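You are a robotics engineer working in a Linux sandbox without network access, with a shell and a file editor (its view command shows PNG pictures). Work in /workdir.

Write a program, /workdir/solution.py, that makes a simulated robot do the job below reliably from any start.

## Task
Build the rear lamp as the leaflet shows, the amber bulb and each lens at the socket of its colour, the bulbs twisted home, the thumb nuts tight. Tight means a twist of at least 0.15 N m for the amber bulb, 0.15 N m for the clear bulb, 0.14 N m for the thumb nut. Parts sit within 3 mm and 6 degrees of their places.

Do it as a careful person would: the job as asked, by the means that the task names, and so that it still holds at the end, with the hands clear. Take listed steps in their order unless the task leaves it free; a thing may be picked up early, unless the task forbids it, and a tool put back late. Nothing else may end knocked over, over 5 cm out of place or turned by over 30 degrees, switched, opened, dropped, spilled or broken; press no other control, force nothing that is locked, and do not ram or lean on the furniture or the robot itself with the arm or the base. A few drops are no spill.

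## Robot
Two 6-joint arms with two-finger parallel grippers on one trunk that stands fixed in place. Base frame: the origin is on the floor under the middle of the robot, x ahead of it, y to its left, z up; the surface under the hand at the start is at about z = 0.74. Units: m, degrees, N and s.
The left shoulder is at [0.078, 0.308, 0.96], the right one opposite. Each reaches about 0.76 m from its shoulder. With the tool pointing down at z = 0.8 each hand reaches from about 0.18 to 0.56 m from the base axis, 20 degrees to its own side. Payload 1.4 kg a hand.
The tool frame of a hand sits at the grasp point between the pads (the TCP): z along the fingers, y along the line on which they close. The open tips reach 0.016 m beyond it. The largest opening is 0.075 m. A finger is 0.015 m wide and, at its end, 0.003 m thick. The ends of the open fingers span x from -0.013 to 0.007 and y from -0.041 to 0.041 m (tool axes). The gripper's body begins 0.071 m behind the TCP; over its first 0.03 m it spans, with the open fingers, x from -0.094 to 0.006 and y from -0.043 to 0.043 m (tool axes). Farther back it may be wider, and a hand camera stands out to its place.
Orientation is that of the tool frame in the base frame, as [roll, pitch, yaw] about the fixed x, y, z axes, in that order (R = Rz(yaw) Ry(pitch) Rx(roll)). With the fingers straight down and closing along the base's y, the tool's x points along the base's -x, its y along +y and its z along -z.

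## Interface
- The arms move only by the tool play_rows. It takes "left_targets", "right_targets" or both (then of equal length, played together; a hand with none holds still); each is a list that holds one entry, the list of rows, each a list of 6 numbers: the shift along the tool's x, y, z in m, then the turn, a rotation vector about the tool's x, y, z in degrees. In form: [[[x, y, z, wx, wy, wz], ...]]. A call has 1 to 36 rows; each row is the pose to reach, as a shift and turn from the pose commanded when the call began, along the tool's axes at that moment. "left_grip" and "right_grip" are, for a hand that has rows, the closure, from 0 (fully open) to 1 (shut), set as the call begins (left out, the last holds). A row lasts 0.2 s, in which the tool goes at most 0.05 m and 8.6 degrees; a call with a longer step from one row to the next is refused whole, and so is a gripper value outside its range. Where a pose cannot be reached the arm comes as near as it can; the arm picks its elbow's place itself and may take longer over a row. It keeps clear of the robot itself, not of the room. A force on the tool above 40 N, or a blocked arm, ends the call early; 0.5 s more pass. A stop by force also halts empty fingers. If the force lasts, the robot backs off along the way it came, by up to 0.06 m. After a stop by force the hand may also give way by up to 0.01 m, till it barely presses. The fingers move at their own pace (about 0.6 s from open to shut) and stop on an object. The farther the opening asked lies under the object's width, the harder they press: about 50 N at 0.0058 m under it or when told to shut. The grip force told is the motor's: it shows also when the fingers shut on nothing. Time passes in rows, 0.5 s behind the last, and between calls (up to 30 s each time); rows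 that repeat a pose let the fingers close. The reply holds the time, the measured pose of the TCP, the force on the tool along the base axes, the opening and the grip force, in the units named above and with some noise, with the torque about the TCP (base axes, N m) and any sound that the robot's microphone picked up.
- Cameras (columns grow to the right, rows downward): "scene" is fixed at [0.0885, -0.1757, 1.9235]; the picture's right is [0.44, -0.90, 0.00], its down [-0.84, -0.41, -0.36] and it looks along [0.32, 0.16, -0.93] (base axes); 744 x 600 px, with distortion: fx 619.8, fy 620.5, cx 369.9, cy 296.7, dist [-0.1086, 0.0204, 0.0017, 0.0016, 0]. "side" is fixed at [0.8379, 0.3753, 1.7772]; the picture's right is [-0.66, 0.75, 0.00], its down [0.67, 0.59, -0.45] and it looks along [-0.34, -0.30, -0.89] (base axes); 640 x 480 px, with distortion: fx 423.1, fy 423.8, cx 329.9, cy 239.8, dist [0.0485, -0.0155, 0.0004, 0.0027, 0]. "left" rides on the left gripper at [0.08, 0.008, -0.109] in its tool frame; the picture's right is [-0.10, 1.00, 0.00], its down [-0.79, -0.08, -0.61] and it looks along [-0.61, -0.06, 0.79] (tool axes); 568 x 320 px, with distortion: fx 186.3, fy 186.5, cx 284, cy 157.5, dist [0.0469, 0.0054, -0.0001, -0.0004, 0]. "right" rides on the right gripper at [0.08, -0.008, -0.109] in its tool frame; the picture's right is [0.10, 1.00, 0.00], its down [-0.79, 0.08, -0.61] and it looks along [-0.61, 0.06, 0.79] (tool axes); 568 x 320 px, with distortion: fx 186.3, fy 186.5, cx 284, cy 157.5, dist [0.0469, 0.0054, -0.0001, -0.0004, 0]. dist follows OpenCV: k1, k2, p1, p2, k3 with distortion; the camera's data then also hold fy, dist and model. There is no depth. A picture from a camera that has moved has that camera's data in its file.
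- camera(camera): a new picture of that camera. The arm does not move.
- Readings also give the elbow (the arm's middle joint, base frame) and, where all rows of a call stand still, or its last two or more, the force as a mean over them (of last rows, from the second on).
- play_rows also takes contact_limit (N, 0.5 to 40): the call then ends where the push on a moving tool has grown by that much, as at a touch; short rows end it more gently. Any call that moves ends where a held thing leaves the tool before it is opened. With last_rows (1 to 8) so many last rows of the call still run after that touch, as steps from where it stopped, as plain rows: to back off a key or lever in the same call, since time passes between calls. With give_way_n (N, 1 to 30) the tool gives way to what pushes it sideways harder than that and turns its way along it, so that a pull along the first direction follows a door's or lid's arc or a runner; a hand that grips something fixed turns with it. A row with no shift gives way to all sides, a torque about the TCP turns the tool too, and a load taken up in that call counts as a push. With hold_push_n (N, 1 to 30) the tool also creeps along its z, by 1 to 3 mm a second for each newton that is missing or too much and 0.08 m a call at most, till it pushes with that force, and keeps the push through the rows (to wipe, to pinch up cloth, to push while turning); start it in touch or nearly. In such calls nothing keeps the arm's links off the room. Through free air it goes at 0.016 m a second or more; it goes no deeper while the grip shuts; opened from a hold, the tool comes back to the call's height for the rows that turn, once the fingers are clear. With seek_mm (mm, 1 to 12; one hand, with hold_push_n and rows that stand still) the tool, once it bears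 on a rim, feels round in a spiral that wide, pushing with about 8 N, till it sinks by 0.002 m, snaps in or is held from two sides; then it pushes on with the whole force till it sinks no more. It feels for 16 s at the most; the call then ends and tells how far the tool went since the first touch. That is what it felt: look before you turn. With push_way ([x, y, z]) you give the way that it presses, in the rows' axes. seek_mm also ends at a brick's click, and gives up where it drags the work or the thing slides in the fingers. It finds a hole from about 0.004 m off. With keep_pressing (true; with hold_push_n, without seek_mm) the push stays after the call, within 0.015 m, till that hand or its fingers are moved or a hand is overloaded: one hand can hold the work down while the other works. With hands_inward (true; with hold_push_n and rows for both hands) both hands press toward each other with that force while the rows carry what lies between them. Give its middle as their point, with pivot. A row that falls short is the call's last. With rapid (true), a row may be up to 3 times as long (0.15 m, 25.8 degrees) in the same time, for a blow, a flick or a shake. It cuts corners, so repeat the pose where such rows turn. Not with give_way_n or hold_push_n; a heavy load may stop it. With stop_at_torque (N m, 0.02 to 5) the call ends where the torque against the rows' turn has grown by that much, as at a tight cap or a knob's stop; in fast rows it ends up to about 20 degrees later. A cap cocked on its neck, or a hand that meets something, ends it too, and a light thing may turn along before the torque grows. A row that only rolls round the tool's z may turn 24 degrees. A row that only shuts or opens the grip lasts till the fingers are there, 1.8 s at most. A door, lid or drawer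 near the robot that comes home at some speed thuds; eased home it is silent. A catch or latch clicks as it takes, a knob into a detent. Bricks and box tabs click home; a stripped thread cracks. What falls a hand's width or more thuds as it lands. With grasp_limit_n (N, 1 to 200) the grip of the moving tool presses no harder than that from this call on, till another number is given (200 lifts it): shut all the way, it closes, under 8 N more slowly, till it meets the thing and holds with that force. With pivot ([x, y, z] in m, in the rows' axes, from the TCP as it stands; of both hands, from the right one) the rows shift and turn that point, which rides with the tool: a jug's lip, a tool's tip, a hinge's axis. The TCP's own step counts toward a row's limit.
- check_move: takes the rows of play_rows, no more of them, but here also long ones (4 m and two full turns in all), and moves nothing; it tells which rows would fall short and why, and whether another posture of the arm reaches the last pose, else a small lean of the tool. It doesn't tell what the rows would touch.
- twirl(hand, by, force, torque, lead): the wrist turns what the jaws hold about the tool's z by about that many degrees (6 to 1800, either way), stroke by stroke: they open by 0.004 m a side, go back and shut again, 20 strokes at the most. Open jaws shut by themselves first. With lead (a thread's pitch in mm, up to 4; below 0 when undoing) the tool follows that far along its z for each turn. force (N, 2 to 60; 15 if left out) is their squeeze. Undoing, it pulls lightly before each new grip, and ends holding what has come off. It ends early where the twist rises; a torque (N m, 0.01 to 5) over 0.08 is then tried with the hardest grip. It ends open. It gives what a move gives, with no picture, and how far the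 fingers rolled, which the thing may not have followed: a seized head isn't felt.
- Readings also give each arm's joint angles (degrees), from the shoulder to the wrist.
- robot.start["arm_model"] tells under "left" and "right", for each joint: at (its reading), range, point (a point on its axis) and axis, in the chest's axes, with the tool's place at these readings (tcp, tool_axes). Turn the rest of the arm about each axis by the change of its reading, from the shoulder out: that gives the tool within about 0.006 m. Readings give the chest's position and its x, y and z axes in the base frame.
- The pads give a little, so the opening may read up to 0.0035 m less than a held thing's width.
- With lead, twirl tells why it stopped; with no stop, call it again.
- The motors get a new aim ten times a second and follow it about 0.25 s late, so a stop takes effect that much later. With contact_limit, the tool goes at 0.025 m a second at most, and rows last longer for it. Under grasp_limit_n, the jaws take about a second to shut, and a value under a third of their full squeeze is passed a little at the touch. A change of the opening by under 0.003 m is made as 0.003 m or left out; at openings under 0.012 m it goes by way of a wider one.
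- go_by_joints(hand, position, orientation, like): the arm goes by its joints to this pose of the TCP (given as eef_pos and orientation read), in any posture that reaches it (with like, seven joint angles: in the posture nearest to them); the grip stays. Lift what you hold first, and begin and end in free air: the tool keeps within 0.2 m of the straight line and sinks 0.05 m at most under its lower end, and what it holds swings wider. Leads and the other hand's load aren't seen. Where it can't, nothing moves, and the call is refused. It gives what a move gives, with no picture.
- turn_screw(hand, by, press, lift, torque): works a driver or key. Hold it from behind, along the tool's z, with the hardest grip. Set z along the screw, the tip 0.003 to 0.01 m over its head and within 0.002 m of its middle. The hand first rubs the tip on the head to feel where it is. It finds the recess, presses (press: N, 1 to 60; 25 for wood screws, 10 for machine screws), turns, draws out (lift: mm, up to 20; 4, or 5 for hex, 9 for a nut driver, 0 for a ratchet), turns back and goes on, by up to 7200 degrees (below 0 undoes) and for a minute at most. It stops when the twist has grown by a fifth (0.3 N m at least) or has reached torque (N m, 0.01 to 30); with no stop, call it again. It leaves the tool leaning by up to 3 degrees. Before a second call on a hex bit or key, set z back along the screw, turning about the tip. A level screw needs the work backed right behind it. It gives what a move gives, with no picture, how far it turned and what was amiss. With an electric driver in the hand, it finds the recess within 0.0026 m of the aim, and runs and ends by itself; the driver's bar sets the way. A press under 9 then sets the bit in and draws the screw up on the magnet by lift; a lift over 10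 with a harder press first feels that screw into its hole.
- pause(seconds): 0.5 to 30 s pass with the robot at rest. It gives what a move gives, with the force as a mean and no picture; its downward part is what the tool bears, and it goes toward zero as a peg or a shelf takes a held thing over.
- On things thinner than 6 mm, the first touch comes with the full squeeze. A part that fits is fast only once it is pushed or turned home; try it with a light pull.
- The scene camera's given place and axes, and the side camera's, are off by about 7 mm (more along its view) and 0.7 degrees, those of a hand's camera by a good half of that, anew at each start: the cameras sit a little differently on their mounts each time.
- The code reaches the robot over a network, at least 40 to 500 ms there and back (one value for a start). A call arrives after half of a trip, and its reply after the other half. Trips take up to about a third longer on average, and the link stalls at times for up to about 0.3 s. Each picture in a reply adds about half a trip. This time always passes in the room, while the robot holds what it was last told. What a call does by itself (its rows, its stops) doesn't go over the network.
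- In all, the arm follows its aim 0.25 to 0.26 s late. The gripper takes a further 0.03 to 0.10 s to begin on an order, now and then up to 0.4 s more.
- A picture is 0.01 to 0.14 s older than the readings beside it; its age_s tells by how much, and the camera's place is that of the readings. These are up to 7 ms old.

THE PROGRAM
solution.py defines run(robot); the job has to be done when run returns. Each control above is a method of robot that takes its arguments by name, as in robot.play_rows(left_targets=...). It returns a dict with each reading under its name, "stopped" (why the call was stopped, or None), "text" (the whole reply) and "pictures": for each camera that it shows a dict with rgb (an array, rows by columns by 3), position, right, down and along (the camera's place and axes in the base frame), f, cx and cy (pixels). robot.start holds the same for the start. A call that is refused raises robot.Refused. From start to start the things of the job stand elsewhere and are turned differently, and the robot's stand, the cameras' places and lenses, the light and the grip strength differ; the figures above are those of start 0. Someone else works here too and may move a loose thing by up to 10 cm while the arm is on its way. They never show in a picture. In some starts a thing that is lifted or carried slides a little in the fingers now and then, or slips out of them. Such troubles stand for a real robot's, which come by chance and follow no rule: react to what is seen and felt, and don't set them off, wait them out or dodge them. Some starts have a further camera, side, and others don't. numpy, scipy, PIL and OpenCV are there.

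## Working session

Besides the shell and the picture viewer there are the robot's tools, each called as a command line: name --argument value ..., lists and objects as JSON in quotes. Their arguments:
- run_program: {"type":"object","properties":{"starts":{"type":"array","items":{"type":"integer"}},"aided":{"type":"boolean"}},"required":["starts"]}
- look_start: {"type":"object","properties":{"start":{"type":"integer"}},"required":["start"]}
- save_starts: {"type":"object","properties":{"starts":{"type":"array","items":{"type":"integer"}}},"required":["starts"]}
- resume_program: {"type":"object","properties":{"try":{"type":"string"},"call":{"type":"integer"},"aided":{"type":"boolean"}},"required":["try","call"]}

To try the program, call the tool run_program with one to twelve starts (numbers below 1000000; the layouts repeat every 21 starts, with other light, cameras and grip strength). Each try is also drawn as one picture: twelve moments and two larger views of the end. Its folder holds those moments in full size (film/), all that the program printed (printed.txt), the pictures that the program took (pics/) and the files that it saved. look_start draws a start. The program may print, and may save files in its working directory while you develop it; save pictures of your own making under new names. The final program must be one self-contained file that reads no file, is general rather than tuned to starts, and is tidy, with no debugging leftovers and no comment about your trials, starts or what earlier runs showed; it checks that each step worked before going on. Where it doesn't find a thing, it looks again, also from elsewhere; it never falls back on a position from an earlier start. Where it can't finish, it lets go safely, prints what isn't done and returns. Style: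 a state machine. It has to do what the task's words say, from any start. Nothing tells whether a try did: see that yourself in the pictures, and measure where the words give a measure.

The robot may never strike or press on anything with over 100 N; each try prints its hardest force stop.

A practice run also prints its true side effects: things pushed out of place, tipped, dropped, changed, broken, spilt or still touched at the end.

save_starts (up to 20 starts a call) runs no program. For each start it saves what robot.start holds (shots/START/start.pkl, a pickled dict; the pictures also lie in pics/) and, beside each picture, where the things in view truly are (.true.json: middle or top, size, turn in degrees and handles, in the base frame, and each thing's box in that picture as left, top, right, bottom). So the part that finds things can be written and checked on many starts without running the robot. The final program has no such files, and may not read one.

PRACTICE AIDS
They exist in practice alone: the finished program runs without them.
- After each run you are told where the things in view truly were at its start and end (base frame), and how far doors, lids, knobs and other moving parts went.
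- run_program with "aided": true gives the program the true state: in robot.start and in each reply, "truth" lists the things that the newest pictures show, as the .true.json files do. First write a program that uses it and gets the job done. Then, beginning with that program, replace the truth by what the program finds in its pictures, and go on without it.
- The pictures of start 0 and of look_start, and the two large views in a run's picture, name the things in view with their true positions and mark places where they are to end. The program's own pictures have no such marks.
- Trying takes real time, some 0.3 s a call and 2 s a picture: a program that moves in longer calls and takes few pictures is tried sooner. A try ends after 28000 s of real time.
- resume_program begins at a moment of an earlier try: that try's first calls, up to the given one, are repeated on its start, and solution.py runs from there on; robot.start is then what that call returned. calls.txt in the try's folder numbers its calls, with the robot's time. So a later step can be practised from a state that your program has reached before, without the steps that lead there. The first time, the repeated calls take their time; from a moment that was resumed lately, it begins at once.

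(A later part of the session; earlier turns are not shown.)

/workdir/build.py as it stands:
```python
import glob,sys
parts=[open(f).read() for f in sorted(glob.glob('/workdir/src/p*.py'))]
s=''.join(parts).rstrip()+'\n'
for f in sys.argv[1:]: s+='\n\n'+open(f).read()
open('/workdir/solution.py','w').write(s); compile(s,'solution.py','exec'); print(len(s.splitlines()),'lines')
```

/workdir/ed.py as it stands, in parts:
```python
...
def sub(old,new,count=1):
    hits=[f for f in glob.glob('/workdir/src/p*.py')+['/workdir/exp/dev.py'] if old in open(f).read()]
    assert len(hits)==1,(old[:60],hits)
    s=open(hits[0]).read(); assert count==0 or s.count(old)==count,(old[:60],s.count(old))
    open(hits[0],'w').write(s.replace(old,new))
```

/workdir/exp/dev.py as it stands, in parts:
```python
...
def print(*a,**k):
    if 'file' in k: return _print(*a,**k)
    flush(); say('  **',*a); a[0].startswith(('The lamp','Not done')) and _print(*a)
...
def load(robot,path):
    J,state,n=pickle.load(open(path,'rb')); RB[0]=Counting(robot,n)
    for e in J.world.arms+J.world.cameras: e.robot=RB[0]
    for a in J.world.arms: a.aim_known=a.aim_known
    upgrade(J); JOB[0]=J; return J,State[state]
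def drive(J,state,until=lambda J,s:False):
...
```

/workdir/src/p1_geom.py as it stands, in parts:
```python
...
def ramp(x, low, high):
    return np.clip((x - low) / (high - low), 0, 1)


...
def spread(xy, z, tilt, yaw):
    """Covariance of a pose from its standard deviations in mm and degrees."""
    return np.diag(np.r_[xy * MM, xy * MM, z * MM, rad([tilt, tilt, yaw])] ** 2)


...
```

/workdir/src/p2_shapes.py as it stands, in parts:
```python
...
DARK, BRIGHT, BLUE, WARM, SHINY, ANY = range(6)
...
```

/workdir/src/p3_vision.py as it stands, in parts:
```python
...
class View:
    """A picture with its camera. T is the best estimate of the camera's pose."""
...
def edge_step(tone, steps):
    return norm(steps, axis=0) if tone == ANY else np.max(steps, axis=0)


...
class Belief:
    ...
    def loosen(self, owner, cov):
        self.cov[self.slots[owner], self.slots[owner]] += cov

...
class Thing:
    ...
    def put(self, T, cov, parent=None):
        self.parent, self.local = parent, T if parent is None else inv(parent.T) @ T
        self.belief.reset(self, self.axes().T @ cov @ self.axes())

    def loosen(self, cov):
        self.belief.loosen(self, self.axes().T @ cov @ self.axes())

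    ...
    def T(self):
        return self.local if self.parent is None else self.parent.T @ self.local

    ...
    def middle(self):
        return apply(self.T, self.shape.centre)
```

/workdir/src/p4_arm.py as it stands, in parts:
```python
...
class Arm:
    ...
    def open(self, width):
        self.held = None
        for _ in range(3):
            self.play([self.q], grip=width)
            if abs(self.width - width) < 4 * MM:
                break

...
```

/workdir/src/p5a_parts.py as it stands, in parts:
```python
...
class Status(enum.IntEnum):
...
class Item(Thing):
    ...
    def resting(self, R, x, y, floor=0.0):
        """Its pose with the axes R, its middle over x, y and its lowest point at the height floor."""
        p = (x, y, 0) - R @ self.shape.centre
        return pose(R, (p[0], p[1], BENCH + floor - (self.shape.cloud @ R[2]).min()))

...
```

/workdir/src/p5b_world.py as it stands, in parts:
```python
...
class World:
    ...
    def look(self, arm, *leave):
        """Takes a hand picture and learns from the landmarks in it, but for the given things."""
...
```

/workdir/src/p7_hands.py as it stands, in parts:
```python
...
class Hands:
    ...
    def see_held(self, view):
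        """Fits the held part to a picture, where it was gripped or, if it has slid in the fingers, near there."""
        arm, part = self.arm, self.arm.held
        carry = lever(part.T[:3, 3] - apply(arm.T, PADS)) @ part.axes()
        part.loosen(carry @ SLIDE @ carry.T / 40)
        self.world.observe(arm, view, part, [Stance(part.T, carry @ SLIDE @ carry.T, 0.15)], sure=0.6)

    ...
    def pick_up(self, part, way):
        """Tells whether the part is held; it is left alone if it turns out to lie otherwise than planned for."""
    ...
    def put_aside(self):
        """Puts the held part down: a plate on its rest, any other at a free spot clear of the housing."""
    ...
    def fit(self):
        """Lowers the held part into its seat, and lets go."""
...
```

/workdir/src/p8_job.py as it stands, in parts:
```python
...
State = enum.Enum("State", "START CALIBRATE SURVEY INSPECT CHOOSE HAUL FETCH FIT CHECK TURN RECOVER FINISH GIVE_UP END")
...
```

```bash
cd /workdir && cat exp/dev.py exp/y.py ckl.py last.sh ed.py ml.py; ls runs | tail -15
```

```text
import pickle,sys,types,time,os,traceback
np.set_printoptions(precision=1,suppress=True,linewidth=250)
LOG=open('log.txt','w')
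def say(*a): print(*a,file=LOG,flush=True)
sys.modules['sol']=types.ModuleType('sol')
for _k,_v in list(globals().items()):
    if isinstance(_v,type) and _v.__module__ in(__name__,'builtins','__main__') and _k[0]!='_':
        try: _v.__module__='sol'; setattr(sys.modules['sol'],_k,_v)
        except TypeError: pass
class Counting:
    def __init__(s,robot,n=0): s.r,s.n,s.start,s.Refused,s.truth,s.t,s.last=robot,n,robot.start,robot.Refused,[],0,None
    def __getattr__(s,k):
        if k.startswith('_'): raise AttributeError(k)
        f=getattr(s.r,k)
        def g(**kw):
            s.n+=1; r=f(**kw); s.t=r.get('time_s',s.t); s.last=r
            if k=='camera': s.truth=r.get('truth') or []
            elif JOB[0] and JOB[0].hands.arm:
                h=JOB[0].hands.arm.hand; fr=sys._getframe(1); names=[]
                while fr and len(names)<9: names.append(fr.f_code.co_name); fr=fr.f_back
                PEND.append((s.n,h,[x for x in names if x not in('g','play','follow')][:2]))
            for l in r['text'].split('\n'):
                if 'sound' in l or 'heard' in l or 'out of reach' in l: say('  !!',s.n,l[:160])
            return r
        return g
RB=[None]; JOB=[None]; PEND=[]; TR=open('trace.txt','w')
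TN={'housing':'lamp housing','seal':'blue seal','bezel':'chrome bezel','reflector':'reflector bowl'}
def true_of(t):
    c=[u for u in RB[0].truth if u['name']==TN.get(t.name,t.name)]
    return min(c,key=lambda u:norm(u['centre']-t.middle())) if c else None
def terr(t):
    u=true_of(t)
    if not u: return ''
    c=np.array(u['centre'])
    if t.name=='housing': y=rad(u['yaw']); c=c+.007*np.array([np.sin(y),-np.cos(y),0]); c[2]=t.middle()[2]
    return f"e{np.round((t.middle()-c)*1e3).astype(int).tolist()}".replace(' ','')+(f"t{u['tilt']:.0f}/{deg(tilt_of(t.T)):.0f}" if u['tilt'] or tilt_of(t.T)>.03 else '')
def overlay(view,sets,k=2):
    im=cv2.resize((255*(view.rgb[...,::-1]/255.)**0.75).astype(np.uint8),None,fx=k,fy=k,interpolation=cv2.INTER_CUBIC)
    for pts,col in sets:
        for u in pts: cv2.circle(im,tuple(np.round((u+0.5)*k-0.5).astype(int)),0,col,-1)
    return im
SEEN=[]
def flush():
    if not SEEN: return
    view=SEEN[0][0]; best={}
    for v,t,s,st,at,took in SEEN: best.setdefault(t,[]).append((s,st,at,took))
    o=[]; marks=[]
    for t,l in best.items():
        k=next((e for e in l if e[3]),None); e=k or max(l,key=lambda e:e[0].fit)
        o.append(f"{t.name.replace('reflector','refl').replace('thumb ','')}{'' if k else '?'} {l[0][0].fit:.2f}"+(f">{e[0].fit:.2f}" if e is not l[0] else f"~{max(x[0].fit for x in l[1:]):.2f}" if len(l)>1 else '')+f"/{e[0].length:.0f}{terr(t)}"); marks.append((e[2],(0,255,0) if k else (0,0,255)))
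    say(f'  L{view.n}',' | '.join(o)); cv2.imwrite(f'L_{view.n}.jpg',overlay(view,marks),[1,92]); SEEN.clear()
def wrap_(cls,name,after=None,before=None):
    f=getattr(cls,name)
    def g(self,*a,**k):
        if before: before(self,*a,**k)
        r=f(self,*a,**k)
        if after: after(r,self,*a,**k)
        return r
    setattr(cls,name,g)
def _pic(v,W,eye):
    v.n=RB[0].n
wrap_(World,'picture',_pic,lambda *a:flush())
wrap_(World,'sight',lambda s,W,a,v,t,st=None:SEEN.append([v,t,s,st,Contour(v,t.features(),s.T,[p for u in W.things(t) for p in u.placed()]).at,False]))
def _took(r,W,eye,v,t,s):
    for e in SEEN:
        if e[2] is s: e[5]=True
wrap_(World,'take_in',_took)
wrap_(Arm,'play',None,lambda *a,**k:flush())
def _rd(r,a,reply):
    if PEND and JOB[0]:
        n,h,names=PEND.pop(); PEND.clear(); H=JOB[0].world.housing
        print(n,h[0],*names,'tcp',(a.T[:3,3]-(0,0,BENCH))*1e3,'inH',apply(inv(H.T),(a.held.T if a.held else a.T)[:3,3])*1e3,'lag',deg(a.aim-a.q) if 0 else '','w',round(a.width*1e3,1),a.squeeze,a.force,round(a.moment[2],2),file=TR,flush=True)
wrap_(Arm,'read',_rd)
wrap_(World,'survey',lambda r,W,eye:say('  survey',getattr(eye,'name',None) or eye.hand,np.array(W.edges)*1e3,' | '.join(f"{t.name} {'LOST' if t.status==0 else terr(t)}" for t in W.items if t.status<2)))
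def _chk(s,W,a,v,t,st=None):
    if sys._getframe(2).f_code.co_name=='check': say(f"  {'astray' if st else 'seated'} {s.fit:.2f} d{t.distance_to(s.T)*1e3:.1f} {(inv(t.T)@s.T)[:3,3]*1e3} t{deg(tilt_of(inv(t.T)@s.T)):.0f}")
_s=World.sight
def _sight(W,a,v,t,st=None):
    s=_s(W,a,v,t,st)
    if sys._getframe(1).f_code.co_name=='check': say(f"  {'astray' if st else 'seated'} {s.fit:.2f} d{t.distance_to(s.T)*1e3:.1f} {(inv(t.T)@s.T)[:3,3]*1e3} t{deg(tilt_of(inv(t.T)@s.T)):.0f}")
    return s
World.sight=_sight
wrap_(Hands,'rub_in',None,lambda *a:say('  rub in'))
wrap_(Arm,'shut',lambda r,a,f:say(f'  shut {a.width*1e3:.1f} {a.squeeze} z{a.T[2,3]*1e3-740:.0f}'))
def _pick(H,p,w):
    T=p.T@w.spin@w.grip.tool; say(f'  pick {p.name} {p.middle()*1e3} {w.arm.hand} cost {w.cost:.1f} lean {deg(np.arccos(-T[2,2])):.0f} pitch {deg(np.arccos(-w.grip.tool[2,2])):.0f} -> {w.goal[:3,3]*1e3}')
wrap_(Hands,'pick_up',None,_pick)
wrap_(Hands,'pull',None,lambda H,s,p:say('  pull',s,p*1e3))
wrap_(Hands,'stir',None,lambda H,T,r:say('  stir',gap(T,H.arm.T)[:3]*1e3,H.arm.force))
def _rel(H,T,cov,parent=None):
    p=H.arm.held; say('  release',p.name,'off',(inv(T)@p.T)[:3,3]*1e3,'tilt',round(deg(tilt_of(inv(T)@p.T)),1),'F',H.arm.force)
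wrap_(Hands,'let_go',None,_rel)
wrap_(Arm,'settle',lambda r,a,T,*t:say('  settled',gap(T,a.T)[:3]*1e3,RB[0].n-a._n),lambda a,T,*t:setattr(a,'_n',RB[0].n))
TQ=[]
def _fol(r,a,path,free=True):
    if sys._getframe(2).f_code.co_name=='swing':
        if not free or len(path)<3: TQ.append(round(a.moment[2]*100))
def _opn(a,w):
    if TQ: say('  torque',*TQ,'w',round(a.width*1e3,1),'turned',round(JOB[0].item.turned)); TQ.clear()
wrap_(Arm,'follow',_fol); wrap_(Arm,'open',None,_opn)
wrap_(Hands,'turn_home',None,lambda H,p,a,pit,f,l:say('  turn',p.name,a.hand,pit,round(deg(f)),round(deg(l))))
_print=print
def print(*a,**k):
    if 'file' in k: return _print(*a,**k)
    flush(); say('  **',*a); a[0].startswith(('The lamp','Not done')) and _print(*a)
def save(J,state):
    r=RB[0]; eyes=J.world.arms+J.world.cameras
    for e in eyes: e.robot=None
    pickle.dump((J,state.name,r.n),open(f'ck_{r.n}.pkl','wb'))
    for e in eyes: e.robot=r
def upgrade(J):
    w=J.world; b=Belief(); w.__dict__.setdefault('mishaps',[])
    for t in w.items:
        if not isinstance(t,Block):
            f=type(t)(b,t.colour) if hasattr(t,'colour') else type(t)(b); t.shape,t.extras=f.shape,f.extras
    for t in w.blocks+list(w.rests.values()):
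        for sh,_ in t.pieces(): sh.clear=False; sh.seen_from=0
def load(robot,path):
    J,state,n=pickle.load(open(path,'rb')); RB[0]=Counting(robot,n)
    for e in J.world.arms+J.world.cameras: e.robot=RB[0]
    for a in J.world.arms: a.aim_known=a.aim_known
    upgrade(J); JOB[0]=J; return J,State[state]
def drive(J,state,until=lambda J,s:False):
    t0=time.time()
    try:
        while state is not State.END and not until(J,state):
            if state is not State.CHOOSE: save(J,state); say(f'{state.name} {J.item.name if J.item else ""} @{RB[0].n} t{RB[0].t:.0f}')
            state=J.step(state); flush()
    except Exception:
        say(traceback.format_exc()); _print(traceback.format_exc()[-600:])
    say('END',state.name,'calls',RB[0].n,'t',RB[0].t,'real',round(time.time()-t0),'cpu',round(time.process_time()),'setbacks',J.setbacks); _print('setbacks',J.setbacks)
def run(robot):
    RB[0]=Counting(robot); JOB[0]=J=Job(RB[0]); drive(J,State.START,UNTIL)
UNTIL=lambda J,s:False
def run(robot):
    J,state=load(robot,'/workdir/runs/038_start1/ck_392.pkl'); drive(J,state,lambda J,s:J.world.seal.status==Status.DONE or J.setbacks>8)
import pickle,sys,types,glob
src=''.join(open(f).read() for f in sorted(glob.glob('/workdir/src/p*.py')))
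sol=types.ModuleType('sol'); sys.modules['sol']=sol; exec(compile(src,'src','exec'),sol.__dict__); globals().update({k:v for k,v in sol.__dict__.items() if k[0]!='_'})
np.set_printoptions(precision=1,suppress=True,linewidth=200)
def ck(run,n):
    J,s,_=pickle.load(open(glob.glob(f'/workdir/runs/{run:03d}_*')[0]+f'/ck_{n}.pkl','rb')); return J,J.world

import json,re,os
def rdir(run,start): return glob.glob(f'/workdir/runs/{run:03d}_start{start}')[0]
def cks(d): return sorted(int(re.search(r'ck_(\d+)',f).group(1)) for f in glob.glob(d+'/ck_*.pkl'))
def ckd(d,n):
    J,s,_=pickle.load(open(f'{d}/ck_{n}.pkl','rb')); upgrade(J); return J,J.world
class FakeRobot:
    def __init__(s,pic,hand): s.pic,s.hand=pic,hand
    def camera(s,camera): return {'pictures':{camera:s.pic}}
def picture(d,n):
    cams=[int(l.split()[0]) for l in open(d+'/calls.txt') if l.strip().endswith('camera')]
    fs=sorted((f for f in glob.glob(d+'/pics/*.png') if not os.path.basename(f).startswith('000')),key=lambda f:int(os.path.basename(f).split('_')[0]))
    f=fs[cams.index(n)-len(cams)]; p=json.load(open(f[:-4]+'.json')); p['rgb']=cv2.imread(f)[...,::-1]
    return p,os.path.basename(f)[:-4].split('_')[1]
def replay(d,n,k=None,width=None):
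    """world at the checkpoint k (default: the last one before n), with picture n"""
    J,w=ckd(d,k if k is not None else max(c for c in cks(d) if c<n)); p,hand=picture(d,n); arm=w.arms[HANDS.index(hand)]
    arm.robot=FakeRobot(p,hand); arm.set_joints(inverse(hand,View(p).told@inv(arm.mount)))
    if width: arm.width=width
    return J,w,arm,w.picture(arm)
def draw(view,sets,k=3,crop=None):
    im=cv2.resize((255*(view.rgb[...,::-1]/255.)**0.75).astype(np.uint8),None,fx=k,fy=k,interpolation=cv2.INTER_CUBIC)
    for pts,col in sets:
        for u in pts: cv2.circle(im,tuple(np.round((u+0.5)*k-0.5).astype(int)),1,col,-1)
    return im if crop is None else im[crop[1]*k:crop[3]*k,crop[0]*k:crop[2]*k]
def hits(w,view,thing,T):
    own=w.housing.fitted if thing is w.housing else []
    c=Contour(view,thing.features(),T,[p for t in w.things(thing,*own) for p in t.placed()]); m,f=c.match(view,2.)
    return c,m,f

_d=open('/workdir/exp/dev.py').read(); exec(_d[_d.index('def upgrade'):_d.index('def load(')])
d=$(ls -d runs/* | tail -1); echo $d; cat $d/log.txt | cut -c1-${1:-300}
import glob
def sub(old,new,count=1):
    hits=[f for f in glob.glob('/workdir/src/p*.py')+['/workdir/exp/dev.py'] if old in open(f).read()]
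    assert len(hits)==1,(old[:60],hits)
    s=open(hits[0]).read(); assert count==0 or s.count(old)==count,(old[:60],s.count(old))
    open(hits[0],'w').write(s.replace(old,new))
import sys,glob,cv2,numpy as np
from mont import montage
d=sys.argv[1]
if not d.startswith('runs'): d=sorted(glob.glob('runs/%s*'%('' if d=='-' else d.zfill(3))))[-1]
a=sys.argv[2:]; crop=None
if a and ',' in a[0]: crop=list(map(int,a[0].split(','))); a=a[1:]
ims=[]
for n in a:
    im=cv2.imread(f'{d}/L_{n}.jpg')
    if crop: im=im[crop[1]:crop[3],crop[0]:crop[2]].copy()
    cv2.putText(im,n,(5,20),0,.7,(0,255,255),2); ims.append(im)
w=ims[0].shape[1]; cols=max(1,min(len(ims),1800//w)); 
while len(ims)%cols: ims.append(0*ims[0])
cv2.imwrite('v/m.jpg',np.vstack([np.hstack(ims[i:i+cols]) for i in range(0,len(ims),cols)]),[1,90])
029_start0
030_start0
031_start0
032_start0
033_start0
034_start0
035_start0
036_start0
037_start0
038_start1
038_start2
038_start3
039_start3
040_start1
041_start1
```

```bash
cd /workdir && tail -30 runs/038_start1/log.txt | cut -c1-260; echo ----; cat runs/041_start1/log.txt | cut -c1-260 | head -40; echo; head -20 runs/041_start1/trace.txt; grep -n "" runs/038_start1/calls.txt | sed -n 385,402p
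```

```text
HAUL seal @415 t706
FETCH seal @415 t706
  ** fetch: there is no way to bring the seal to its seat
RECOVER seal @415 t706
HAUL seal @416 t707
FETCH seal @416 t707
  ** fetch: there is no way to bring the seal to its seat
RECOVER seal @416 t707
HAUL seal @417 t708
FETCH seal @417 t708
  ** fetch: there is no way to bring the seal to its seat
RECOVER seal @417 t708
HAUL seal @418 t710
FETCH seal @418 t710
  ** fetch: there is no way to bring the seal to its seat
RECOVER seal @418 t710
HAUL seal @419 t711
FETCH seal @419 t711
  ** fetch: there is no way to bring the seal to its seat
RECOVER seal @419 t711
HAUL seal @420 t712
FETCH seal @420 t712
  ** fetch: there is no way to bring the seal to its seat
RECOVER seal @420 t712
HAUL seal @421 t713
FETCH seal @421 t713
  ** fetch: there is no way to bring the seal to its seat
GIVE_UP seal @421 t713
  ** Not done: seal, red lens, amber lens, clear lens, bezel, thumb nut, thumb nut
END END calls 424 t 722.1 real 289 cpu 53 setbacks 25
----
RECOVER seal @392 t0
INSPECT housing @394 t671
  L399 housing 0.84~0.84/361e[-1,9,0]
INSPECT seal @399 t688
  L401 housing 0.85/366e[-2,10,0] | seal? 0.00>0.53/383e[406,-625,-239]t51/0
  L403 housing 0.74/373e[-3,9,0] | seal 0.00>0.96/148e[403,-624,-209]t51/0
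CHECK seal @403 t692
  seated 0.52 d2.3 [-0.9  1.1 -1. ] t0
  astray 0.50 d8.3 [ 3.4 -0.  -1. ] t7
  L405 housing 0.81/335e[-3,9,0] | seal? 0.52~0.50/300e[403,-624,-209]t51/0
  seated 0.60 d1.8 [-0.5  0.7 -1.2] t0
  astray 0.49 d10.7 [2.7 0.1 1.9] t10
  L407 housing 0.70~0.68/294e[-3,9,0] | seal 0.60~0.49/279e[402,-625,-210]t51/0
END CHOOSE calls 407 t 698.3 real 16 cpu 4 setbacks 3

393 l resync glide tcp [ 422.4 -116.1   62.1] inH [-37.5   3.9  62.2] lag  w 17.3 21.8 [-0.5  0.7  0.3] -0.06
394 l glide rise tcp [ 422.6 -115.1  104.8] inH [-36.4   4.1 104.9] lag  w 17.3 21.7 [ 0.   0.9 -3.2] -0.05
396 r travel go tcp [ 281.4 -171.3  259.8] inH [-131.2  122.9  259.9] lag  w 37.7 0.0 [-2.6 -3.9 -1.8] 0.03
397 r open go tcp [ 281.3 -171.2  259.8] inH [-131.1  123.   259.9] lag  w 74.6 0.0 [-0.9 -0.4 -0.4] 0.01
398 r travel go tcp [ 404.1 -100.3  149.2] inH [-27.5  26.3 149.1] lag  w 74.6 0.0 [-5.1 -2.5  0. ] -0.07
400 r travel go tcp [ 408.5 -101.5  137. ] inH [-27.2  22.1 136.9] lag  w 74.6 0.1 [0.4 0.1 2.9] -0.03
402 r travel go tcp [ 408.9 -101.5  132.7] inH [-26.9  20.7 132.6] lag  w 74.6 0.2 [ 5.3  2.3 -0.5] -0.03
404 r travel go tcp [411.  -94.8 141.1] inH [-19.6  20.4 141. ] lag  w 74.6 0.1 [-4.8 -1.9 -0.9] 0.03
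406 r travel go tcp [411.3 -98.  137.5] inH [-22.2  18.8 137.3] lag  w 74.6 0.0 [3.6 1.6 0.5] -0.06
385:385 653.7 s camera
386:386 659.4 s play_rows
387:387 659.5 s camera
388:388 661.9 s play_rows
389:389 661.9 s camera
390:390 664.4 s play_rows
391:391 666.6 s play_rows
392:392 668.5 s play_rows
393:393 669.2 s go_by_joints
394:394 671.2 s play_rows
395:395 678.2 s play_rows
396:396 684.4 s play_rows
397:397 685.1 s play_rows
398:398 687.1 s play_rows
399:399 687.2 s camera
400:400 688.7 s play_rows
401:401 690.6 s play_rows
402:402 691.8 s play_rows
```

```bash
cd /workdir && grep -n -B22 -A12 "left the tool\|leaves the tool" runs/038_start1/log.txt | cut -c1-260 | head -80; grep -l "left the tool" runs/*/log.txt
```

```text
197-  L348 housing 0.20>0.62/496e[-4,12,0] | clear bulb 0.92/58e[1,8,-1]t9/0
198-  L350 housing? 0.59/267e[-4,12,0] | clear bulb 0.81/46e[2,8,-1]t8/1
199-  settled [ 0.6  0.6 -0. ] 1
200-  stir [ 4.9 -4.  14.9] [-2.5  2.   5.7]
201-  release clear bulb off [-2.1 -4.5  2.2] tilt 1.4 F [ 3.2 -3.7 -2.7]
202-TURN clear bulb @355 t601
203-  turn clear bulb right 0 140 -80
204-  L360 housing 0.63~0.64/547e[-2,10,0]
205-  L362 housing 0.56~0.57/552e[-3,11,0]
206-  shut 23.5 49.5 z62
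207-  torque 2 6 4 7 18 20 19 57 w 23.5 turned 94
208-FETCH seal @374 t633
209-  pick seal [736.4 281.6 757.5] left cost 7.1 lean 48 pitch 48 -> [436.6 -81.7 790.1]
210-  L378 seal 0.98/664e[-1,8,0]
211-  L380 seal 0.95/634e[-2,8,0]
212-  settled [ 1.  -0.5  1.5] 0
213-  shut 17.3 21.8 z29
214-  L385 seal 0.93/561e[-2,8,1]t1/1
215-FIT seal @385 t654
216-  L387 housing 0.69~0.70/653e[-2,10,0] | seal 0.94/561e[-2,11,-1]t2/2
217-  L389 housing? 0.62/650e[-2,10,0] | seal 0.96/560e[-2,11,0]t1/1
218-  settled [-0.5 -0.  -2. ] 2
219:  ** fit: the left arm stopped: stopped in row 6 (left hand): the held thing left the tool; the commanded pose is now the measured one
220-RECOVER seal @392 t668
221-INSPECT seal @394 t671
222-  L399 housing? 0.46/603e[-2,9,0] | seal 0.00>0.90/385e[-3,11,-7]
223-FETCH seal @399 t687
224-  ** fetch: there is no way to bring the seal to its seat
225-RECOVER seal @399 t687
226-HAUL seal @401 t691
227-FETCH seal @401 t691
228-  ** fetch: there is no way to bring the seal to its seat
229-RECOVER seal @401 t691
230-HAUL seal @402 t692
231-FETCH seal @402 t692
runs/038_start1/log.txt
```

```bash
cd /workdir && grep -A4 "^CHECK" runs/035_start0/log.txt | cut -c1-200 | head -70; cat > t12.py <<'E'
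from ckl import *
import json
for s in range(0,40,3):
    o=[]
    for cam in ('left','right'):
        f=glob.glob(f'shots/{s}/pics/*{cam}.png')[0]; p=json.load(open(f[:-4]+'.json')); p['rgb']=cv2.imread(f)[...,::-1]
        v=View(p); b=v.lab[...,2]; L=v.lab[...,0]
        dark=b[(L<25)&(b>-12)]
        blue=b[b<-12]
        o.append(f"{cam} dark {np.percentile(dark,[2,50]) if len(dark) else ''} blue {np.percentile(blue,[50,80]) if len(blue)>30 else ''} n{len(blue)} med {np.median(b):.0f} L{np.median(L):.0f}")
    print(s,*o)
E
python3 t12.py
```

```text
CHECK reflector @184 t280
  check 0.81 [ 0.4  0.5 -1.2] t3 0.89 [ 3.8  0.2 -4.3] t6
  L192 housing 0.87/224e[0,-1,0] | refl? 0.81>0.89/154e[0,0,0]
FETCH reflector @192 t287
  pick reflector [583.3  95.4 755.9] left cost 2.7 lean 25 pitch 25 -> [415.  -35.2 751.3]
--
CHECK reflector @239 t357
  check 0.75 [ 0.6  1.4 -0.8] t2 0.87 [-0.8  6.  -5.1] t7
  L244 housing 0.93/395e[-1,-1,0] | refl? 0.75>0.87/154e[-2,-1,0]
FETCH reflector @244 t362
  pick reflector [589.4  92.6 755.9] left cost 2.7 lean 30 pitch 30 -> [452.8 -98.1 751.1]
--
CHECK reflector @288 t428
  check 0.92 [-0.7 -0.7 -0.5] t0 0.91 [-0.6 -0.7 -0.6] t0
  L296 housing 0.91/125e[-2,-2,0] | red lens 0.95/36e[-1,0,0] | nut 0.82/41e[-1,-1,0] | refl? 0.92~0.91/124e[0,-2,0]
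FETCH amber bulb @296 t435
  pick clear bulb [320.9 418.4 751.2] left cost 4.4 lean 17 pitch 65 -> [374.   26.8 754.2]
--
CHECK seal @742 t1107
  check 0.84 [ 1.  -0.6 -0.4] t2 0.84 [-0.9 -0.7  3.6] t6
  L750 housing 0.92/128e[-2,-5,0] | seal? 0.84>0.84/308e[-2,-4,0]
FETCH red lens @750 t1116
  pick red lens [ 442.8 -247.   759.4] right cost 0.8 lean 5 pitch 5 -> [412.5 -37.4 772.5]
--
CHECK red lens @787 t1171
  check 0.87 [-0.7  0.6  0.1] t0 0.88 [-0.8  1.2 -0.6] t0
  L795 housing 0.80/164e[-2,-3,0] | seal 0.78/410e[-3,-3,0] | red lens? 0.87>0.88/126e[-1,-3,0]
FETCH amber lens @795 t1178
  pick clear lens [ 428.1 -359.2  759.6] right cost 0.8 lean 5 pitch 5 -> [372.8  27.8 772.4]
--
CHECK clear lens @831 t1227
  check 0.85 [0.5 0.3 0.3] t1 0.83 [ 0.8 -0.5  1.3] t1
  L836 housing 0.74/145e[-3,-3,0] | seal 0.84/314e[-3,-3,0] | clear lens? 0.85~0.83/127e[-4,-3,1]
FETCH amber lens @836 t1230
  pick amber lens [ 443.3 -482.4  759. ] right cost 0.8 lean 0 pitch 0 -> [449.9 -98.  772.1]
--
CHECK amber lens @905 t1312
  check 0.85 [1.4 0.4 0.1] t0 0.85 [1.4 0.7 0. ] t1
  L913 housing 0.79/214e[-2,-3,0] | bezel 0.80/119e[0,-1,0] | seal 0.94/281e[-2,-3,0] | amber lens? 0.85>0.85/127e[-2,-1,0]
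FETCH bezel @913 t1318
  pick bezel [ 584.3 -372.4  759.9] right cost 3.5 lean 15 pitch 15 -> [412.  -35.6 808.3]
--
CHECK bezel @948 t1365
  L953 housing 0.84/139e[-2,-3,0] | bezel? 0.62>0.83/442e[-2,-3,-8]t3/1
  check 0.78 [-1.7  0.6  2.5] t4 0.81 [-0.9 -0.9  6. ] t3
  L957 housing 1.00/69e[-2,-3,0] | bezel? 0.78>0.81/291e[-2,-3,-8]t3/1
FETCH thumb nut @957 t1373
0 left dark [-1.7  3.2] blue [-24.9 -16.5] n797 med 15 L45 right dark [-4.8  1.7] blue [-31.2 -21.8] n2098 med 9 L53
3 left dark [-1.2  2.1] blue [-31.5 -21.6] n1456 med 12 L46 right dark [-2.5  2.4] blue [-29.7 -21.6] n1644 med 14 L56
6 left dark [-3.4  3.4] blue [-25.5 -16.2] n383 med 10 L45 right dark [-5.5  1.3] blue [-30.2 -20. ] n1045 med 5 L48
9 left dark [-7.4  2.6] blue [-20.  -15.5] n1280 med 9 L54 right dark [-7.2  1.8] blue [-30.  -20.1] n1139 med 5 L48
12 left dark [-3.   4.2] blue [-20.  -12.9] n980 med 11 L43 right dark [-3.5  2.8] blue [-30.4 -21.3] n1918 med 9 L54
15 left dark [-4.8  2.5] blue [-28. -19.] n687 med 10 L47 right dark [-4.3  1.7] blue [-29.8 -20.9] n1105 med 8 L53
18 left dark [-6.  3.] blue [-18.6 -15.2] n1321 med 9 L42 right dark [-5.7  0. ] blue [-29.4 -19.6] n1108 med 4 L49
21 left dark [-4.6  2.1] blue [-28.8 -19.1] n613 med 8 L46 right dark [-2.8  1.5] blue [-26.5 -19.1] n2054 med 9 L45
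24 left dark [0.5 5.2] blue [-23.5 -17.1] n1057 med 20 L48 right dark [-5.   2.4] blue [-29.5 -20.5] n1350 med 12 L57
27 left dark [-3.5  2.8] blue [-21.2 -15.5] n1550 med 9 L46 right dark [-2.6  2.9] blue [-22.9 -16.1] n916 med 6 L36
30 left dark [-4.   3.5] blue [-28.5 -19. ] n441 med 11 L48 right dark [-5.9  2.3] blue [-28.3 -19. ] n1074 med 8 L51
33 left dark [-3.4  3.7] blue [-25.4 -16.6] n693 med 9 L44 right dark [-4.5  2.1] blue [-32.6 -21.9] n1477 med 7 L50
36 left dark [-4.8  2.3] blue [-31.2 -22.1] n721 med 10 L45 right dark [-2.5  1.9] blue [-26.5 -18.5] n856 med 7 L43
39 left dark [-5.5  3.2] blue [-18.9 -15.8] n1404 med 9 L42 right dark [-4.4  1. ] blue [-27.7 -18.4] n913 med 5 L43
```

```bash
cd /workdir && cat > /tmp/e.py <<'E'
from ed import sub
sub("""            steps[rows] = edge_step(tone, v[..., :-4] - v[..., 4:])
""","""            steps[rows] = edge_step(tone, v[..., :-4] - v[..., 4:])
            if tone == BLUE:
                steps[rows] *= ramp(v[0, :, :-4], 0.6, 1.2)
""")
sub("""        if arm:
            part = arm.held
            w.mishaps.append((arm, arm.T))
""","""        if arm:
            part = arm.held
            w.mishaps.append((arm, arm.T))
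""")
sub("""            if arm.held:
                hands.put_aside()
        w.housing.loosen(spread(2, 0.02, 0.02, 1))
        return State.CHOOSE
""","""            if arm.held:
                hands.see_held(w.look(arm))
                if self.fits_left > 0:
                    return State.FIT
                hands.put_aside()
        w.housing.loosen(spread(2, 0.02, 0.02, 1))
        return State.CHOOSE
""")
sub("""    def fit(self):
        self.hands.fit()
        return State.CHOOSE
""","""    def fit(self):
        self.fits_left -= 1
        self.hands.fit()
        self.fits_left = 0
        return State.CHOOSE
""")
sub("""            return State.FIT if self.hands.pick_up(self.item, way) else State.CHOOSE
""","""            self.fits_left = 2 * self.hands.pick_up(self.item, way)
            return State.FIT if self.fits_left else State.CHOOSE
""")
sub("self.setbacks, self.pulls = 0, 0","self.setbacks, self.pulls, self.fits_left = 0, 0, 0")
sub("""            if part and arm.width < arm.held_width / 2:
                part.put(part.resting(part.T[:3, :3], *part.middle()[:2]), spread(8, 1, 1, 3))
                part.status, arm.held = Status.SPOTTED, None
""","""            if part and arm.width < arm.held_width / 2:
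                part.put(part.resting(part.T[:3, :3], *part.middle()[:2]), spread(8, 1, 1, 3))
                part.status, arm.held, self.fits_left = Status.SPOTTED, None, 0
""")
sub("w.__dict__.setdefault('mishaps',[])","w.__dict__.setdefault('mishaps',[]); J.__dict__.setdefault('fits_left',0)")
E
python3 /tmp/e.py; cat > exp/y.py <<'E'
def run(robot):
    J,state=load(robot,'/workdir/runs/038_start1/ck_399.pkl'); J.world.seal.status=Status.SPOTTED; J.world.housing.status=Status.SPOTTED; drive(J,State.CHOOSE,lambda J,s:J.world.seal.status==Status.DONE or J.setbacks>8)
E
python3 build.py exp/dev.py exp/y.py
```

```text
2524 lines
```

resume_program --try "runs/038_start1" --call 399 --aided true

```text
start 1: the program ran to its end; ended at 784 s after 69 calls; force stops 0; side effects: lamp seal on the floor; picture: runs/042_start1/film.png
truly, at the start (base frame, m): lamp housing middle [0.604, -0.005, 0.764], turned -4.0 degrees; reflector bowl middle [0.571, 0.281, 0.764], turned 6.0 degrees; amber lens middle [0.536, -0.471, 0.759], turned -112.0 degrees; reflector bowl middle [0.686, 0.49, 0.756], turned -129.0 degrees; red lens middle [0.455, -0.118, 0.759], turned -96.0 degrees; reflector bowl middle [0.514, 0.11, 0.756], turned 148.0 degrees; clear lens middle [0.52, -0.354, 0.759], turned 77.0 degrees; blue seal middle [0.738, 0.273, 0.758], turned -112.0 degrees; chrome bezel middle [0.691, -0.392, 0.76], turned -90.0 degrees; amber bulb middle [0.495, 0.29, 0.769], turned -94.0 degrees; clear bulb middle [0.392, 0.132, 0.75], turned -118.0 degrees; clear bulb middle [0.456, 0.421, 0.751], turned -103.0 degrees; thumb nut middle [0.536, -0.2, 0.747], turned 121.0 degrees; thumb nut middle [0.437, -0.186, 0.747], turned -7.0 degrees;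 bulb block middle [0.495, 0.29, 0.748], turned -94.0 degrees; reflector block middle [0.59, 0.307, 0.747], turned -90.0 degrees
truly, at the end (base frame, m): lamp housing middle [0.432, -0.089, 0.764], turned 73.0 degrees; reflector bowl middle [0.439, -0.092, 0.764], turned -41.0 degrees; amber lens middle [0.536, -0.471, 0.759], turned -112.0 degrees; reflector bowl middle [0.417, -0.163, 0.764], turned 170.0 degrees; red lens middle [0.476, -0.555, 0.759], turned -145.0 degrees; reflector bowl middle [0.461, -0.022, 0.764], turned 107.0 degrees; clear lens middle [0.52, -0.354, 0.759], turned 77.0 degrees; blue seal middle [-0.013, 0.252, 0.043], turned -40.0 degrees; chrome bezel middle [0.691, -0.392, 0.76], turned -90.0 degrees; amber bulb middle [0.417, -0.162, 0.777], turned 129.0 degrees; clear bulb middle [0.439, -0.092, 0.777], turned 47.0 degrees; clear bulb middle [0.461, -0.021, 0.777], turned 57.0 degrees; thumb nut middle [0.575, -0.288, 0.747], turned 110.0 degrees; thumb nut middle [0.478, -0.417, 0.747], turned -47.0 degrees; bezel rest middle [0.691, -0.392, 0.748], turned -90.0 degrees; fuse carton middle [0.588, -0.846, 0.75], turned -93.0 degrees
setbacks 10
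```

```bash
cd /workdir && sh last.sh 240 | head -90; head -60 runs/042_start1/trace.txt | cut -c1-160
```

```text
runs/042_start1
INSPECT housing @399 t0
  L401 housing 0.72~0.72/351e[-7,10,0]
INSPECT seal @401 t690
  L403 housing 0.80/404e[-7,10,0] | seal? 0.00~0.00/454e[406,-622,-207]t50/0
  L405 housing 0.77/253e[-6,9,0] | seal? 0.00~0.00/326e[406,-622,-207]t50/0
  L407 housing 0.73/273e[-6,9,0] | seal? 0.00~0.00/311e[406,-622,-207]t50/0
SURVEY seal @407 t698
  survey scene [ 380. -602.  596.] leaflet  | seal LOST | reflector block  | bulb block 
  survey side [ 380. -602.  596.] leaflet  | seal LOST | reflector block  | bulb block 
  !! 412 heard: thud, thud
  survey left [ 380. -602.  596.] leaflet  | seal LOST | reflector block e[-4,11,-3] | bulb block e[-4,13,0]
  survey left [ 380. -602.  596.] leaflet  | seal LOST | reflector block e[-4,11,-3] | bulb block e[-4,13,0]
  L420 housing 0.91/327e[-6,9,0]
  survey left [ 380. -602.  596.] leaflet  | seal LOST | reflector block e[-4,11,-3] | bulb block e[-4,13,0]
  survey left [ 380. -602.  596.] leaflet  | seal LOST | reflector block e[-4,11,-3] | bulb block e[-4,13,0]
  L428 housing 0.79/340e[-5,9,0]
  survey right [ 380. -602.  596.] leaflet  | seal LOST | reflector block  | bulb block 
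  L431 bezel 0.84/301e[-5,10,0]
  survey right [ 380. -602.  596.] leaflet e[-99,27,-132] | seal LOST | reflector block  | bulb block 
  survey right [ 380. -602.  596.] leaflet  | seal LOST | reflector block  | bulb block 
  L437 bezel 0.82/352e[-5,10,0]
  survey right [ 380. -602.  596.] leaflet  | seal LOST | reflector block  | bulb block 
SURVEY seal @438 t743
  survey scene [ 380. -602.  596.] leaflet  | seal LOST | reflector block  | bulb block 
  survey side [ 380. -602.  596.] leaflet  | seal LOST | reflector block  | bulb block 
  survey left [ 380. -602.  596.] leaflet  | seal LOST | reflector block e[-4,11,-3] | bulb block e[-4,13,0]
  survey left [ 380. -602.  596.] leaflet  | seal LOST | reflector block e[-4,11,-3] | bulb block e[-4,13,0]
  L450 housing 0.90/327e[-5,9,0]
  survey left [ 380. -602.  596.] leaflet  | seal LOST | reflector block e[-4,11,-3] | bulb block e[-4,13,0]
  survey left [ 380. -602.  596.] leaflet  | seal LOST | reflector block e[-4,11,-3] | bulb block e[-4,13,0]
  L458 housing 0.80/343e[-5,9,0]
  survey right [ 380. -602.  596.] leaflet  | seal LOST | reflector block  | bulb block 
  L461 bezel 0.81/298e[-5,10,0]
  survey right [ 380. -602.  596.] leaflet e[-99,27,-132] | seal LOST | reflector block  | bulb block 
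  survey right [ 380. -602.  596.] leaflet  | seal LOST | reflector block  | bulb block 
  L467 bezel 0.87/375e[-5,10,0]
  survey right [ 380. -602.  596.] leaflet  | seal LOST | reflector block  | bulb block 
END SURVEY calls 468 t 783.4 real 48 cpu 12 setbacks 10
400 r travel go tcp [406.4 -98.6 145.8] inH [-24.3  24.  145.8] lag  w 74.6 0.0 [5.4 3.2 0. ] 0.05
402 r travel go tcp [410.8 -97.4 164.9] inH [-21.2  15.7 164.9] lag  w 74.6 0.0 [ 0.   0.6 -1.9] 0.03
404 r travel go tcp [408.5 -97.2 169.8] inH [-21.4  18.  169.9] lag  w 74.6 0.0 [-4.8 -3.  -1.7] 0.0
406 r travel go tcp [408.9 -97.9 167.2] inH [-21.7  18.3 167.3] lag  w 74.6 0.1 [ 3.6  1.7 -0.8] -0.03
411 l travel go tcp [304.  377.6 253.9] inH [402.1 259.3 251.4] lag  w 17.3 21.8 [-2.5  0.2 -2.2] 0.02
412 l open go tcp [304.1 377.3 253.9] inH [401.9 259.1 251.4] lag  w 74.9 0.0 [-0.5  0.  -0.1] -0.01
413 l travel go tcp [431.3 430.7 194.8] inH [490.1 152.9 192.6] lag  w 74.9 0.0 [-5.  -0.7 -2.3] -0.04
416 l travel go tcp [582.3 424.8 175.9] inH [528.9   6.7 174.3] lag  w 74.9 0.1 [-8.7 -0.4 -2.2] 0.01
419 l travel go tcp [433.7 164.4 190.6] inH [236.3  72.2 189.5] lag  w 74.9 0.0 [ 4.8 -1.   0.5] -0.03
422 l travel go tcp [584.5 170.7 176.4] inH [286.3 -69.9 176.1] lag  w 74.9 0.0 [-7.3  1.2 -0.8] 0.03
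426 r travel go tcp [ 297.5 -216.9  260.1] inH [-168.4   90.7  260.1] lag  w 74.6 0.1 [-3.3 -1.6 -1.5] 0.02
427 r travel go tcp [ 428.2 -170.7  192.9] inH [-86.  -20.9 193.4] lag  w 74.6 0.1 [-4.7 -1.7 -1.5] -0.05
430 r travel go tcp [ 581.3 -174.9  174. ] inH [ -44.8 -168.   175.1] lag  w 74.6 0.0 [-8.2 -1.2 -2.2] -0.06
433 r travel go tcp [ 433.4 -435.1  190.7] inH [-337.  -103.3  192.5] lag  w 74.6 0.1 [ 5.6 -1.5  0.4] 0.03
436 r travel go tcp [ 581.4 -429.2  172. ] inH [-287.8 -243.   174.3] lag  w 74.6 0.0 [-7.9  1.6 -1.4] -0.05
442 l travel go tcp [300.9 376.7 254.1] inH [399.9 263.  251.5] lag  w 74.9 0.1 [-1.1 -0.7 -2.1] 0.03
443 l travel go tcp [429.3 429.2 194.9] inH [487.7 155.4 192.6] lag  w 74.9 0.1 [-4.2 -0.6 -1.4] 0.01
446 l travel go tcp [583.5 423.6 176.4] inH [527.8   6.3 174.7] lag  w 74.9 0.0 [-6.2 -1.2 -0.8] 0.0
449 l travel go tcp [431.9 166.  190. ] inH [237.   75.3 188.9] lag  w 74.9 0.1 [ 5.9 -2.3  0.7] -0.01
452 l travel go tcp [581.8 169.4 175.8] inH [284.3 -67.  175.4] lag  w 74.9 0.2 [-8.8  1.9 -2.4] -0.01
456 r travel go tcp [ 296.  -217.   259.3] inH [-168.9   92.7  259.4] lag  w 74.6 0.0 [-2.8 -1.4 -1.9] 0.08
457 r travel go tcp [ 430.9 -169.6  192.2] inH [-84.1 -22.5 192.7] lag  w 74.6 0.1 [-3.9 -1.2 -2. ] -0.07
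460 r travel go tcp [ 582.5 -175.9  175.1] inH [ -45.5 -169.   176.3] lag  w 74.6 0.0 [-7.4 -1.6 -1.5] 0.0
463 r travel go tcp [ 433.3 -433.7  190.6] inH [-335.8 -102.5  192.4] lag  w 74.6 0.1 [ 6.1 -1.1  1.1] -0.03
466 r travel go tcp [ 583.2 -430.2  176.1] inH [-288.4 -244.7  178.5] lag  w 74.6 0.1 [-8.5  2.5 -2.1] -0.04
```

```bash
cd /workdir && cat > /tmp/e.py <<'E'
from ed import sub
sub("""            elif not part:
                arm.open(""","""            if not arm.held:
                arm.open(""")
E
python3 /tmp/e.py; python3 build.py exp/dev.py; ls runs/042_start1 | grep -v "^L_\|^ck_"; du -sh runs; df -h . | tail -1
```

```text
2520 lines
calls.txt
film
film.png
log.txt
pics
printed.txt
solution.py
trace.txt
1.4G	runs
/dev/vda        252G  3.1G   79G   4% /
```

run_program --starts '[1,2,3,4]' --aided true

```text
start 1: the program ran to its end; ended at 1803 s after 1007 calls; force stops 0; side effects: none; picture: runs/043_start1/film.png
truly, at the start (base frame, m): lamp housing middle [0.604, -0.005, 0.764], turned -4.0 degrees; reflector bowl middle [0.571, 0.281, 0.764], turned 6.0 degrees; amber lens middle [0.536, -0.471, 0.759], turned -112.0 degrees; reflector bowl middle [0.686, 0.49, 0.756], turned -129.0 degrees; red lens middle [0.455, -0.118, 0.759], turned -96.0 degrees; reflector bowl middle [0.514, 0.11, 0.756], turned 148.0 degrees; clear lens middle [0.52, -0.354, 0.759], turned 77.0 degrees; blue seal middle [0.738, 0.273, 0.758], turned -112.0 degrees; chrome bezel middle [0.691, -0.392, 0.76], turned -90.0 degrees; amber bulb middle [0.495, 0.29, 0.769], turned -94.0 degrees; clear bulb middle [0.392, 0.132, 0.75], turned -118.0 degrees; clear bulb middle [0.456, 0.421, 0.751], turned -103.0 degrees; thumb nut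 middle [0.536, -0.2, 0.747], turned 121.0 degrees; thumb nut middle [0.437, -0.186, 0.747], turned -7.0 degrees; bulb block middle [0.495, 0.29, 0.748], turned -94.0 degrees; reflector block middle [0.59, 0.307, 0.747], turned -90.0 degrees
truly, at the end (base frame, m): lamp housing middle [0.436, -0.093, 0.764], turned 76.0 degrees; reflector bowl middle [0.444, -0.095, 0.764], turned -96.0 degrees; amber lens middle [0.424, -0.167, 0.791], turned -137.0 degrees; reflector bowl middle [0.425, -0.167, 0.764], turned 17.0 degrees; red lens middle [0.444, -0.095, 0.791], turned -99.0 degrees; reflector bowl middle [0.46, -0.023, 0.764], turned 59.0 degrees; clear lens middle [0.512, -0.26, 0.759], turned -111.0 degrees; blue seal middle [0.443, -0.095, 0.771], turned -104.0 degrees; chrome bezel middle [0.691, -0.392, 0.76], turned -90.0 degrees; amber bulb middle [0.425, -0.167, 0.777], turned 112.0 degrees; clear bulb middle [0.443, -0.095, 0.777], turned 100.0 degrees; clear bulb middle [0.461, -0.023, 0.777], turned -51.0 degrees; thumb nut middle [0.576, -0.287, 0.747], turned -79.0 degrees; thumb nut middle [0.475, -0.417, 0.747], turned -63.0 degrees
Not done: clear lens, bezel, thumb nut, thumb nut
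setbacks 25

start 2: the program ran to its end; ended at 1577 s after 867 calls; force stops 0; side effects: none; picture: runs/043_start2/film.png
truly, at the start (base frame, m): lamp housing middle [0.592, -0.046, 0.764], turned -25.0 degrees; reflector bowl middle [0.425, 0.377, 0.756], turned -1.0 degrees; amber lens middle [0.536, -0.542, 0.759], turned -12.0 degrees; reflector bowl middle [0.509, 0.118, 0.756], turned -58.0 degrees; red lens middle [0.582, -0.202, 0.759], turned -90.0 degrees; reflector bowl middle [0.71, 0.105, 0.756], turned 1.0 degrees; clear lens middle [0.583, -0.346, 0.759], turned -95.0 degrees; blue seal middle [0.73, 0.322, 0.758], turned -63.0 degrees; chrome bezel middle [0.696, -0.328, 0.76], turned -97.0 degrees; amber bulb middle [0.498, 0.272, 0.769], turned -85.0 degrees; clear bulb middle [0.436, 0.246, 0.751], turned -111.0 degrees; clear bulb middle [0.467, 0.465, 0.751], turned 114.0 degrees; thumb nut middle [0.463, -0.23, 0.747], turned -34.0 degrees; thumb nut middle [0.414, -0.321, 0.747], turned -170.0 degrees; bulb block middle [0.498, 0.272, 0.748], turned -85.0 degrees; reflector block middle [0.578, 0.306, 0.747], turned -90.0 degrees
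truly, at the end (base frame, m): lamp housing middle [0.464, -0.041, 0.764], turned -84.0 degrees; reflector bowl middle [0.45, 0.031, 0.764], turned -53.0 degrees; amber lens middle [0.45, 0.031, 0.791], turned 17.0 degrees; reflector bowl middle [0.458, -0.041, 0.764], turned -122.0 degrees; red lens middle [0.458, -0.041, 0.791], turned -68.0 degrees; reflector bowl middle [0.466, -0.115, 0.764], turned -49.0 degrees; clear lens middle [0.466, -0.116, 0.791], turned -122.0 degrees; blue seal middle [0.458, -0.042, 0.771], turned -84.0 degrees; chrome bezel middle [0.458, -0.041, 0.779], turned -84.0 degrees; amber bulb middle [0.45, 0.032, 0.777], turned 91.0 degrees; clear bulb middle [0.457, -0.042, 0.777], turned 101.0 degrees; clear bulb middle [0.465, -0.115, 0.777], turned -22.0 degrees; thumb nut middle [0.463, -0.23, 0.747], turned -34.0 degrees; thumb nut middle [0.472, -0.179, 0.795], turned -112.0 degrees
Not done: thumb nut, thumb nut
setbacks 25

start 3: the program ran to its end; ended at 1289 s after 675 calls; force stops 0; side effects: none; picture: runs/043_start3/film.png
truly, at the start (base frame, m): lamp housing middle [0.402, -0.055, 0.764], turned 13.0 degrees; reflector bowl middle [0.329, 0.404, 0.756], turned -174.0 degrees; amber lens middle [0.387, -0.555, 0.759], turned -40.0 degrees; reflector bowl middle [0.463, 0.108, 0.756], turned 65.0 degrees; red lens middle [0.454, -0.258, 0.759], turned -87.0 degrees; reflector bowl middle [0.444, 0.3, 0.764], turned -142.0 degrees; clear lens middle [0.438, -0.425, 0.759], turned -81.0 degrees; blue seal middle [0.573, 0.302, 0.758], turned -93.0 degrees; chrome bezel middle [0.555, -0.369, 0.76], turned -93.0 degrees; amber bulb middle [0.271, 0.223, 0.751], turned 36.0 degrees; clear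 bulb middle [0.331, 0.055, 0.751], turned -77.0 degrees; clear bulb middle [0.333, 0.284, 0.769], turned -90.0 degrees; thumb nut middle [0.435, -0.164, 0.747], turned -153.0 degrees; thumb nut middle [0.325, -0.22, 0.747], turned 174.0 degrees; bulb block middle [0.333, 0.226, 0.748], turned -90.0 degrees; reflector block middle [0.444, 0.3, 0.747], turned -85.0 degrees
truly, at the end (base frame, m): lamp housing middle [0.389, 0.001, 0.764], turned 35.0 degrees; reflector bowl middle [0.454, 0.037, 0.764], turned -169.0 degrees; amber lens middle [0.333, -0.048, 0.791], turned 15.0 degrees; reflector bowl middle [0.393, -0.005, 0.764], turned 65.0 degrees; red lens middle [0.394, -0.005, 0.791], turned -22.0 degrees; reflector bowl middle [0.333, -0.047, 0.764], turned -165.0 degrees; clear lens middle [0.454, 0.037, 0.791], turned 14.0 degrees; blue seal middle [0.393, -0.005, 0.771], turned -145.0 degrees; chrome bezel middle [0.393, -0.006, 0.785], turned -146.0 degrees; amber bulb middle [0.332, -0.047, 0.777], turned -157.0 degrees; clear bulb middle [0.454, 0.038, 0.777], turned 57.0 degrees; clear bulb middle [0.393, -0.005, 0.777], turned -164.0 degrees; thumb nut middle [0.435, -0.164, 0.747], turned -153.0 degrees; thumb nut middle [0.28, -0.084, 0.795], turned -168.0 degrees
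Not done: thumb nut, thumb nut
setbacks 25

start 4: the program ran to its end; ended at 889 s after 472 calls; force stops 0; side effects: none; picture: runs/043_start4/film.png
truly, at the start (base frame, m): lamp housing middle [0.577, -0.109, 0.764], turned -81.0 degrees; reflector bowl middle [0.483, 0.349, 0.756], turned 95.0 degrees; amber lens middle [0.542, -0.589, 0.759], turned 104.0 degrees; reflector bowl middle [0.569, 0.345, 0.756], turned -165.0 degrees; red lens middle [0.49, -0.341, 0.759], turned -173.0 degrees; reflector bowl middle [0.439, -0.111, 0.756], turned -40.0 degrees; clear lens middle [0.562, -0.475, 0.759], turned -85.0 degrees; blue seal middle [0.674, 0.225, 0.758], turned -88.0 degrees; chrome bezel middle [0.711, -0.487, 0.76], turned -107.0 degrees; amber bulb middle [0.424, 0.104, 0.751], turned -74.0 degrees; clear bulb middle [0.426, 0.007, 0.751], turned 123.0 degrees; clear bulb middle [0.443, 0.185, 0.751], turned 15.0 degrees; thumb nut middle [0.424, -0.297, 0.747], turned -116.0 degrees; thumb nut middle [0.43, -0.447, 0.747], turned -42.0 degrees; bulb block middle [0.483, 0.176, 0.748], turned -90.0 degrees
truly, at the end (base frame, m): lamp housing middle [0.469, -0.105, 0.764], turned -78.0 degrees; reflector bowl middle [0.447, -0.034, 0.764], turned 47.0 degrees; amber lens middle [0.542, -0.589, 0.759], turned 104.0 degrees; reflector bowl middle [0.477, -0.179, 0.764], turned -179.0 degrees; red lens middle [0.49, -0.341, 0.759], turned -173.0 degrees; reflector bowl middle [0.462, -0.106, 0.764], turned -61.0 degrees; clear lens middle [0.562, -0.475, 0.759], turned -85.0 degrees; blue seal middle [0.674, 0.225, 0.758], turned -88.0 degrees; chrome bezel middle [0.711, -0.487, 0.76], turned -107.0 degrees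; amber bulb middle [0.447, -0.034, 0.777], turned 104.0 degrees; clear bulb middle [0.462, -0.106, 0.777], turned 115.0 degrees; clear bulb middle [0.443, 0.185, 0.751], turned 15.0 degrees; thumb nut middle [0.424, -0.297, 0.747], turned -116.0 degrees; thumb nut middle [0.43, -0.447, 0.747], turned -42.0 degrees
Not done: clear bulb, seal, red lens, amber lens, clear lens, bezel, thumb nut, thumb nut
setbacks 26
```

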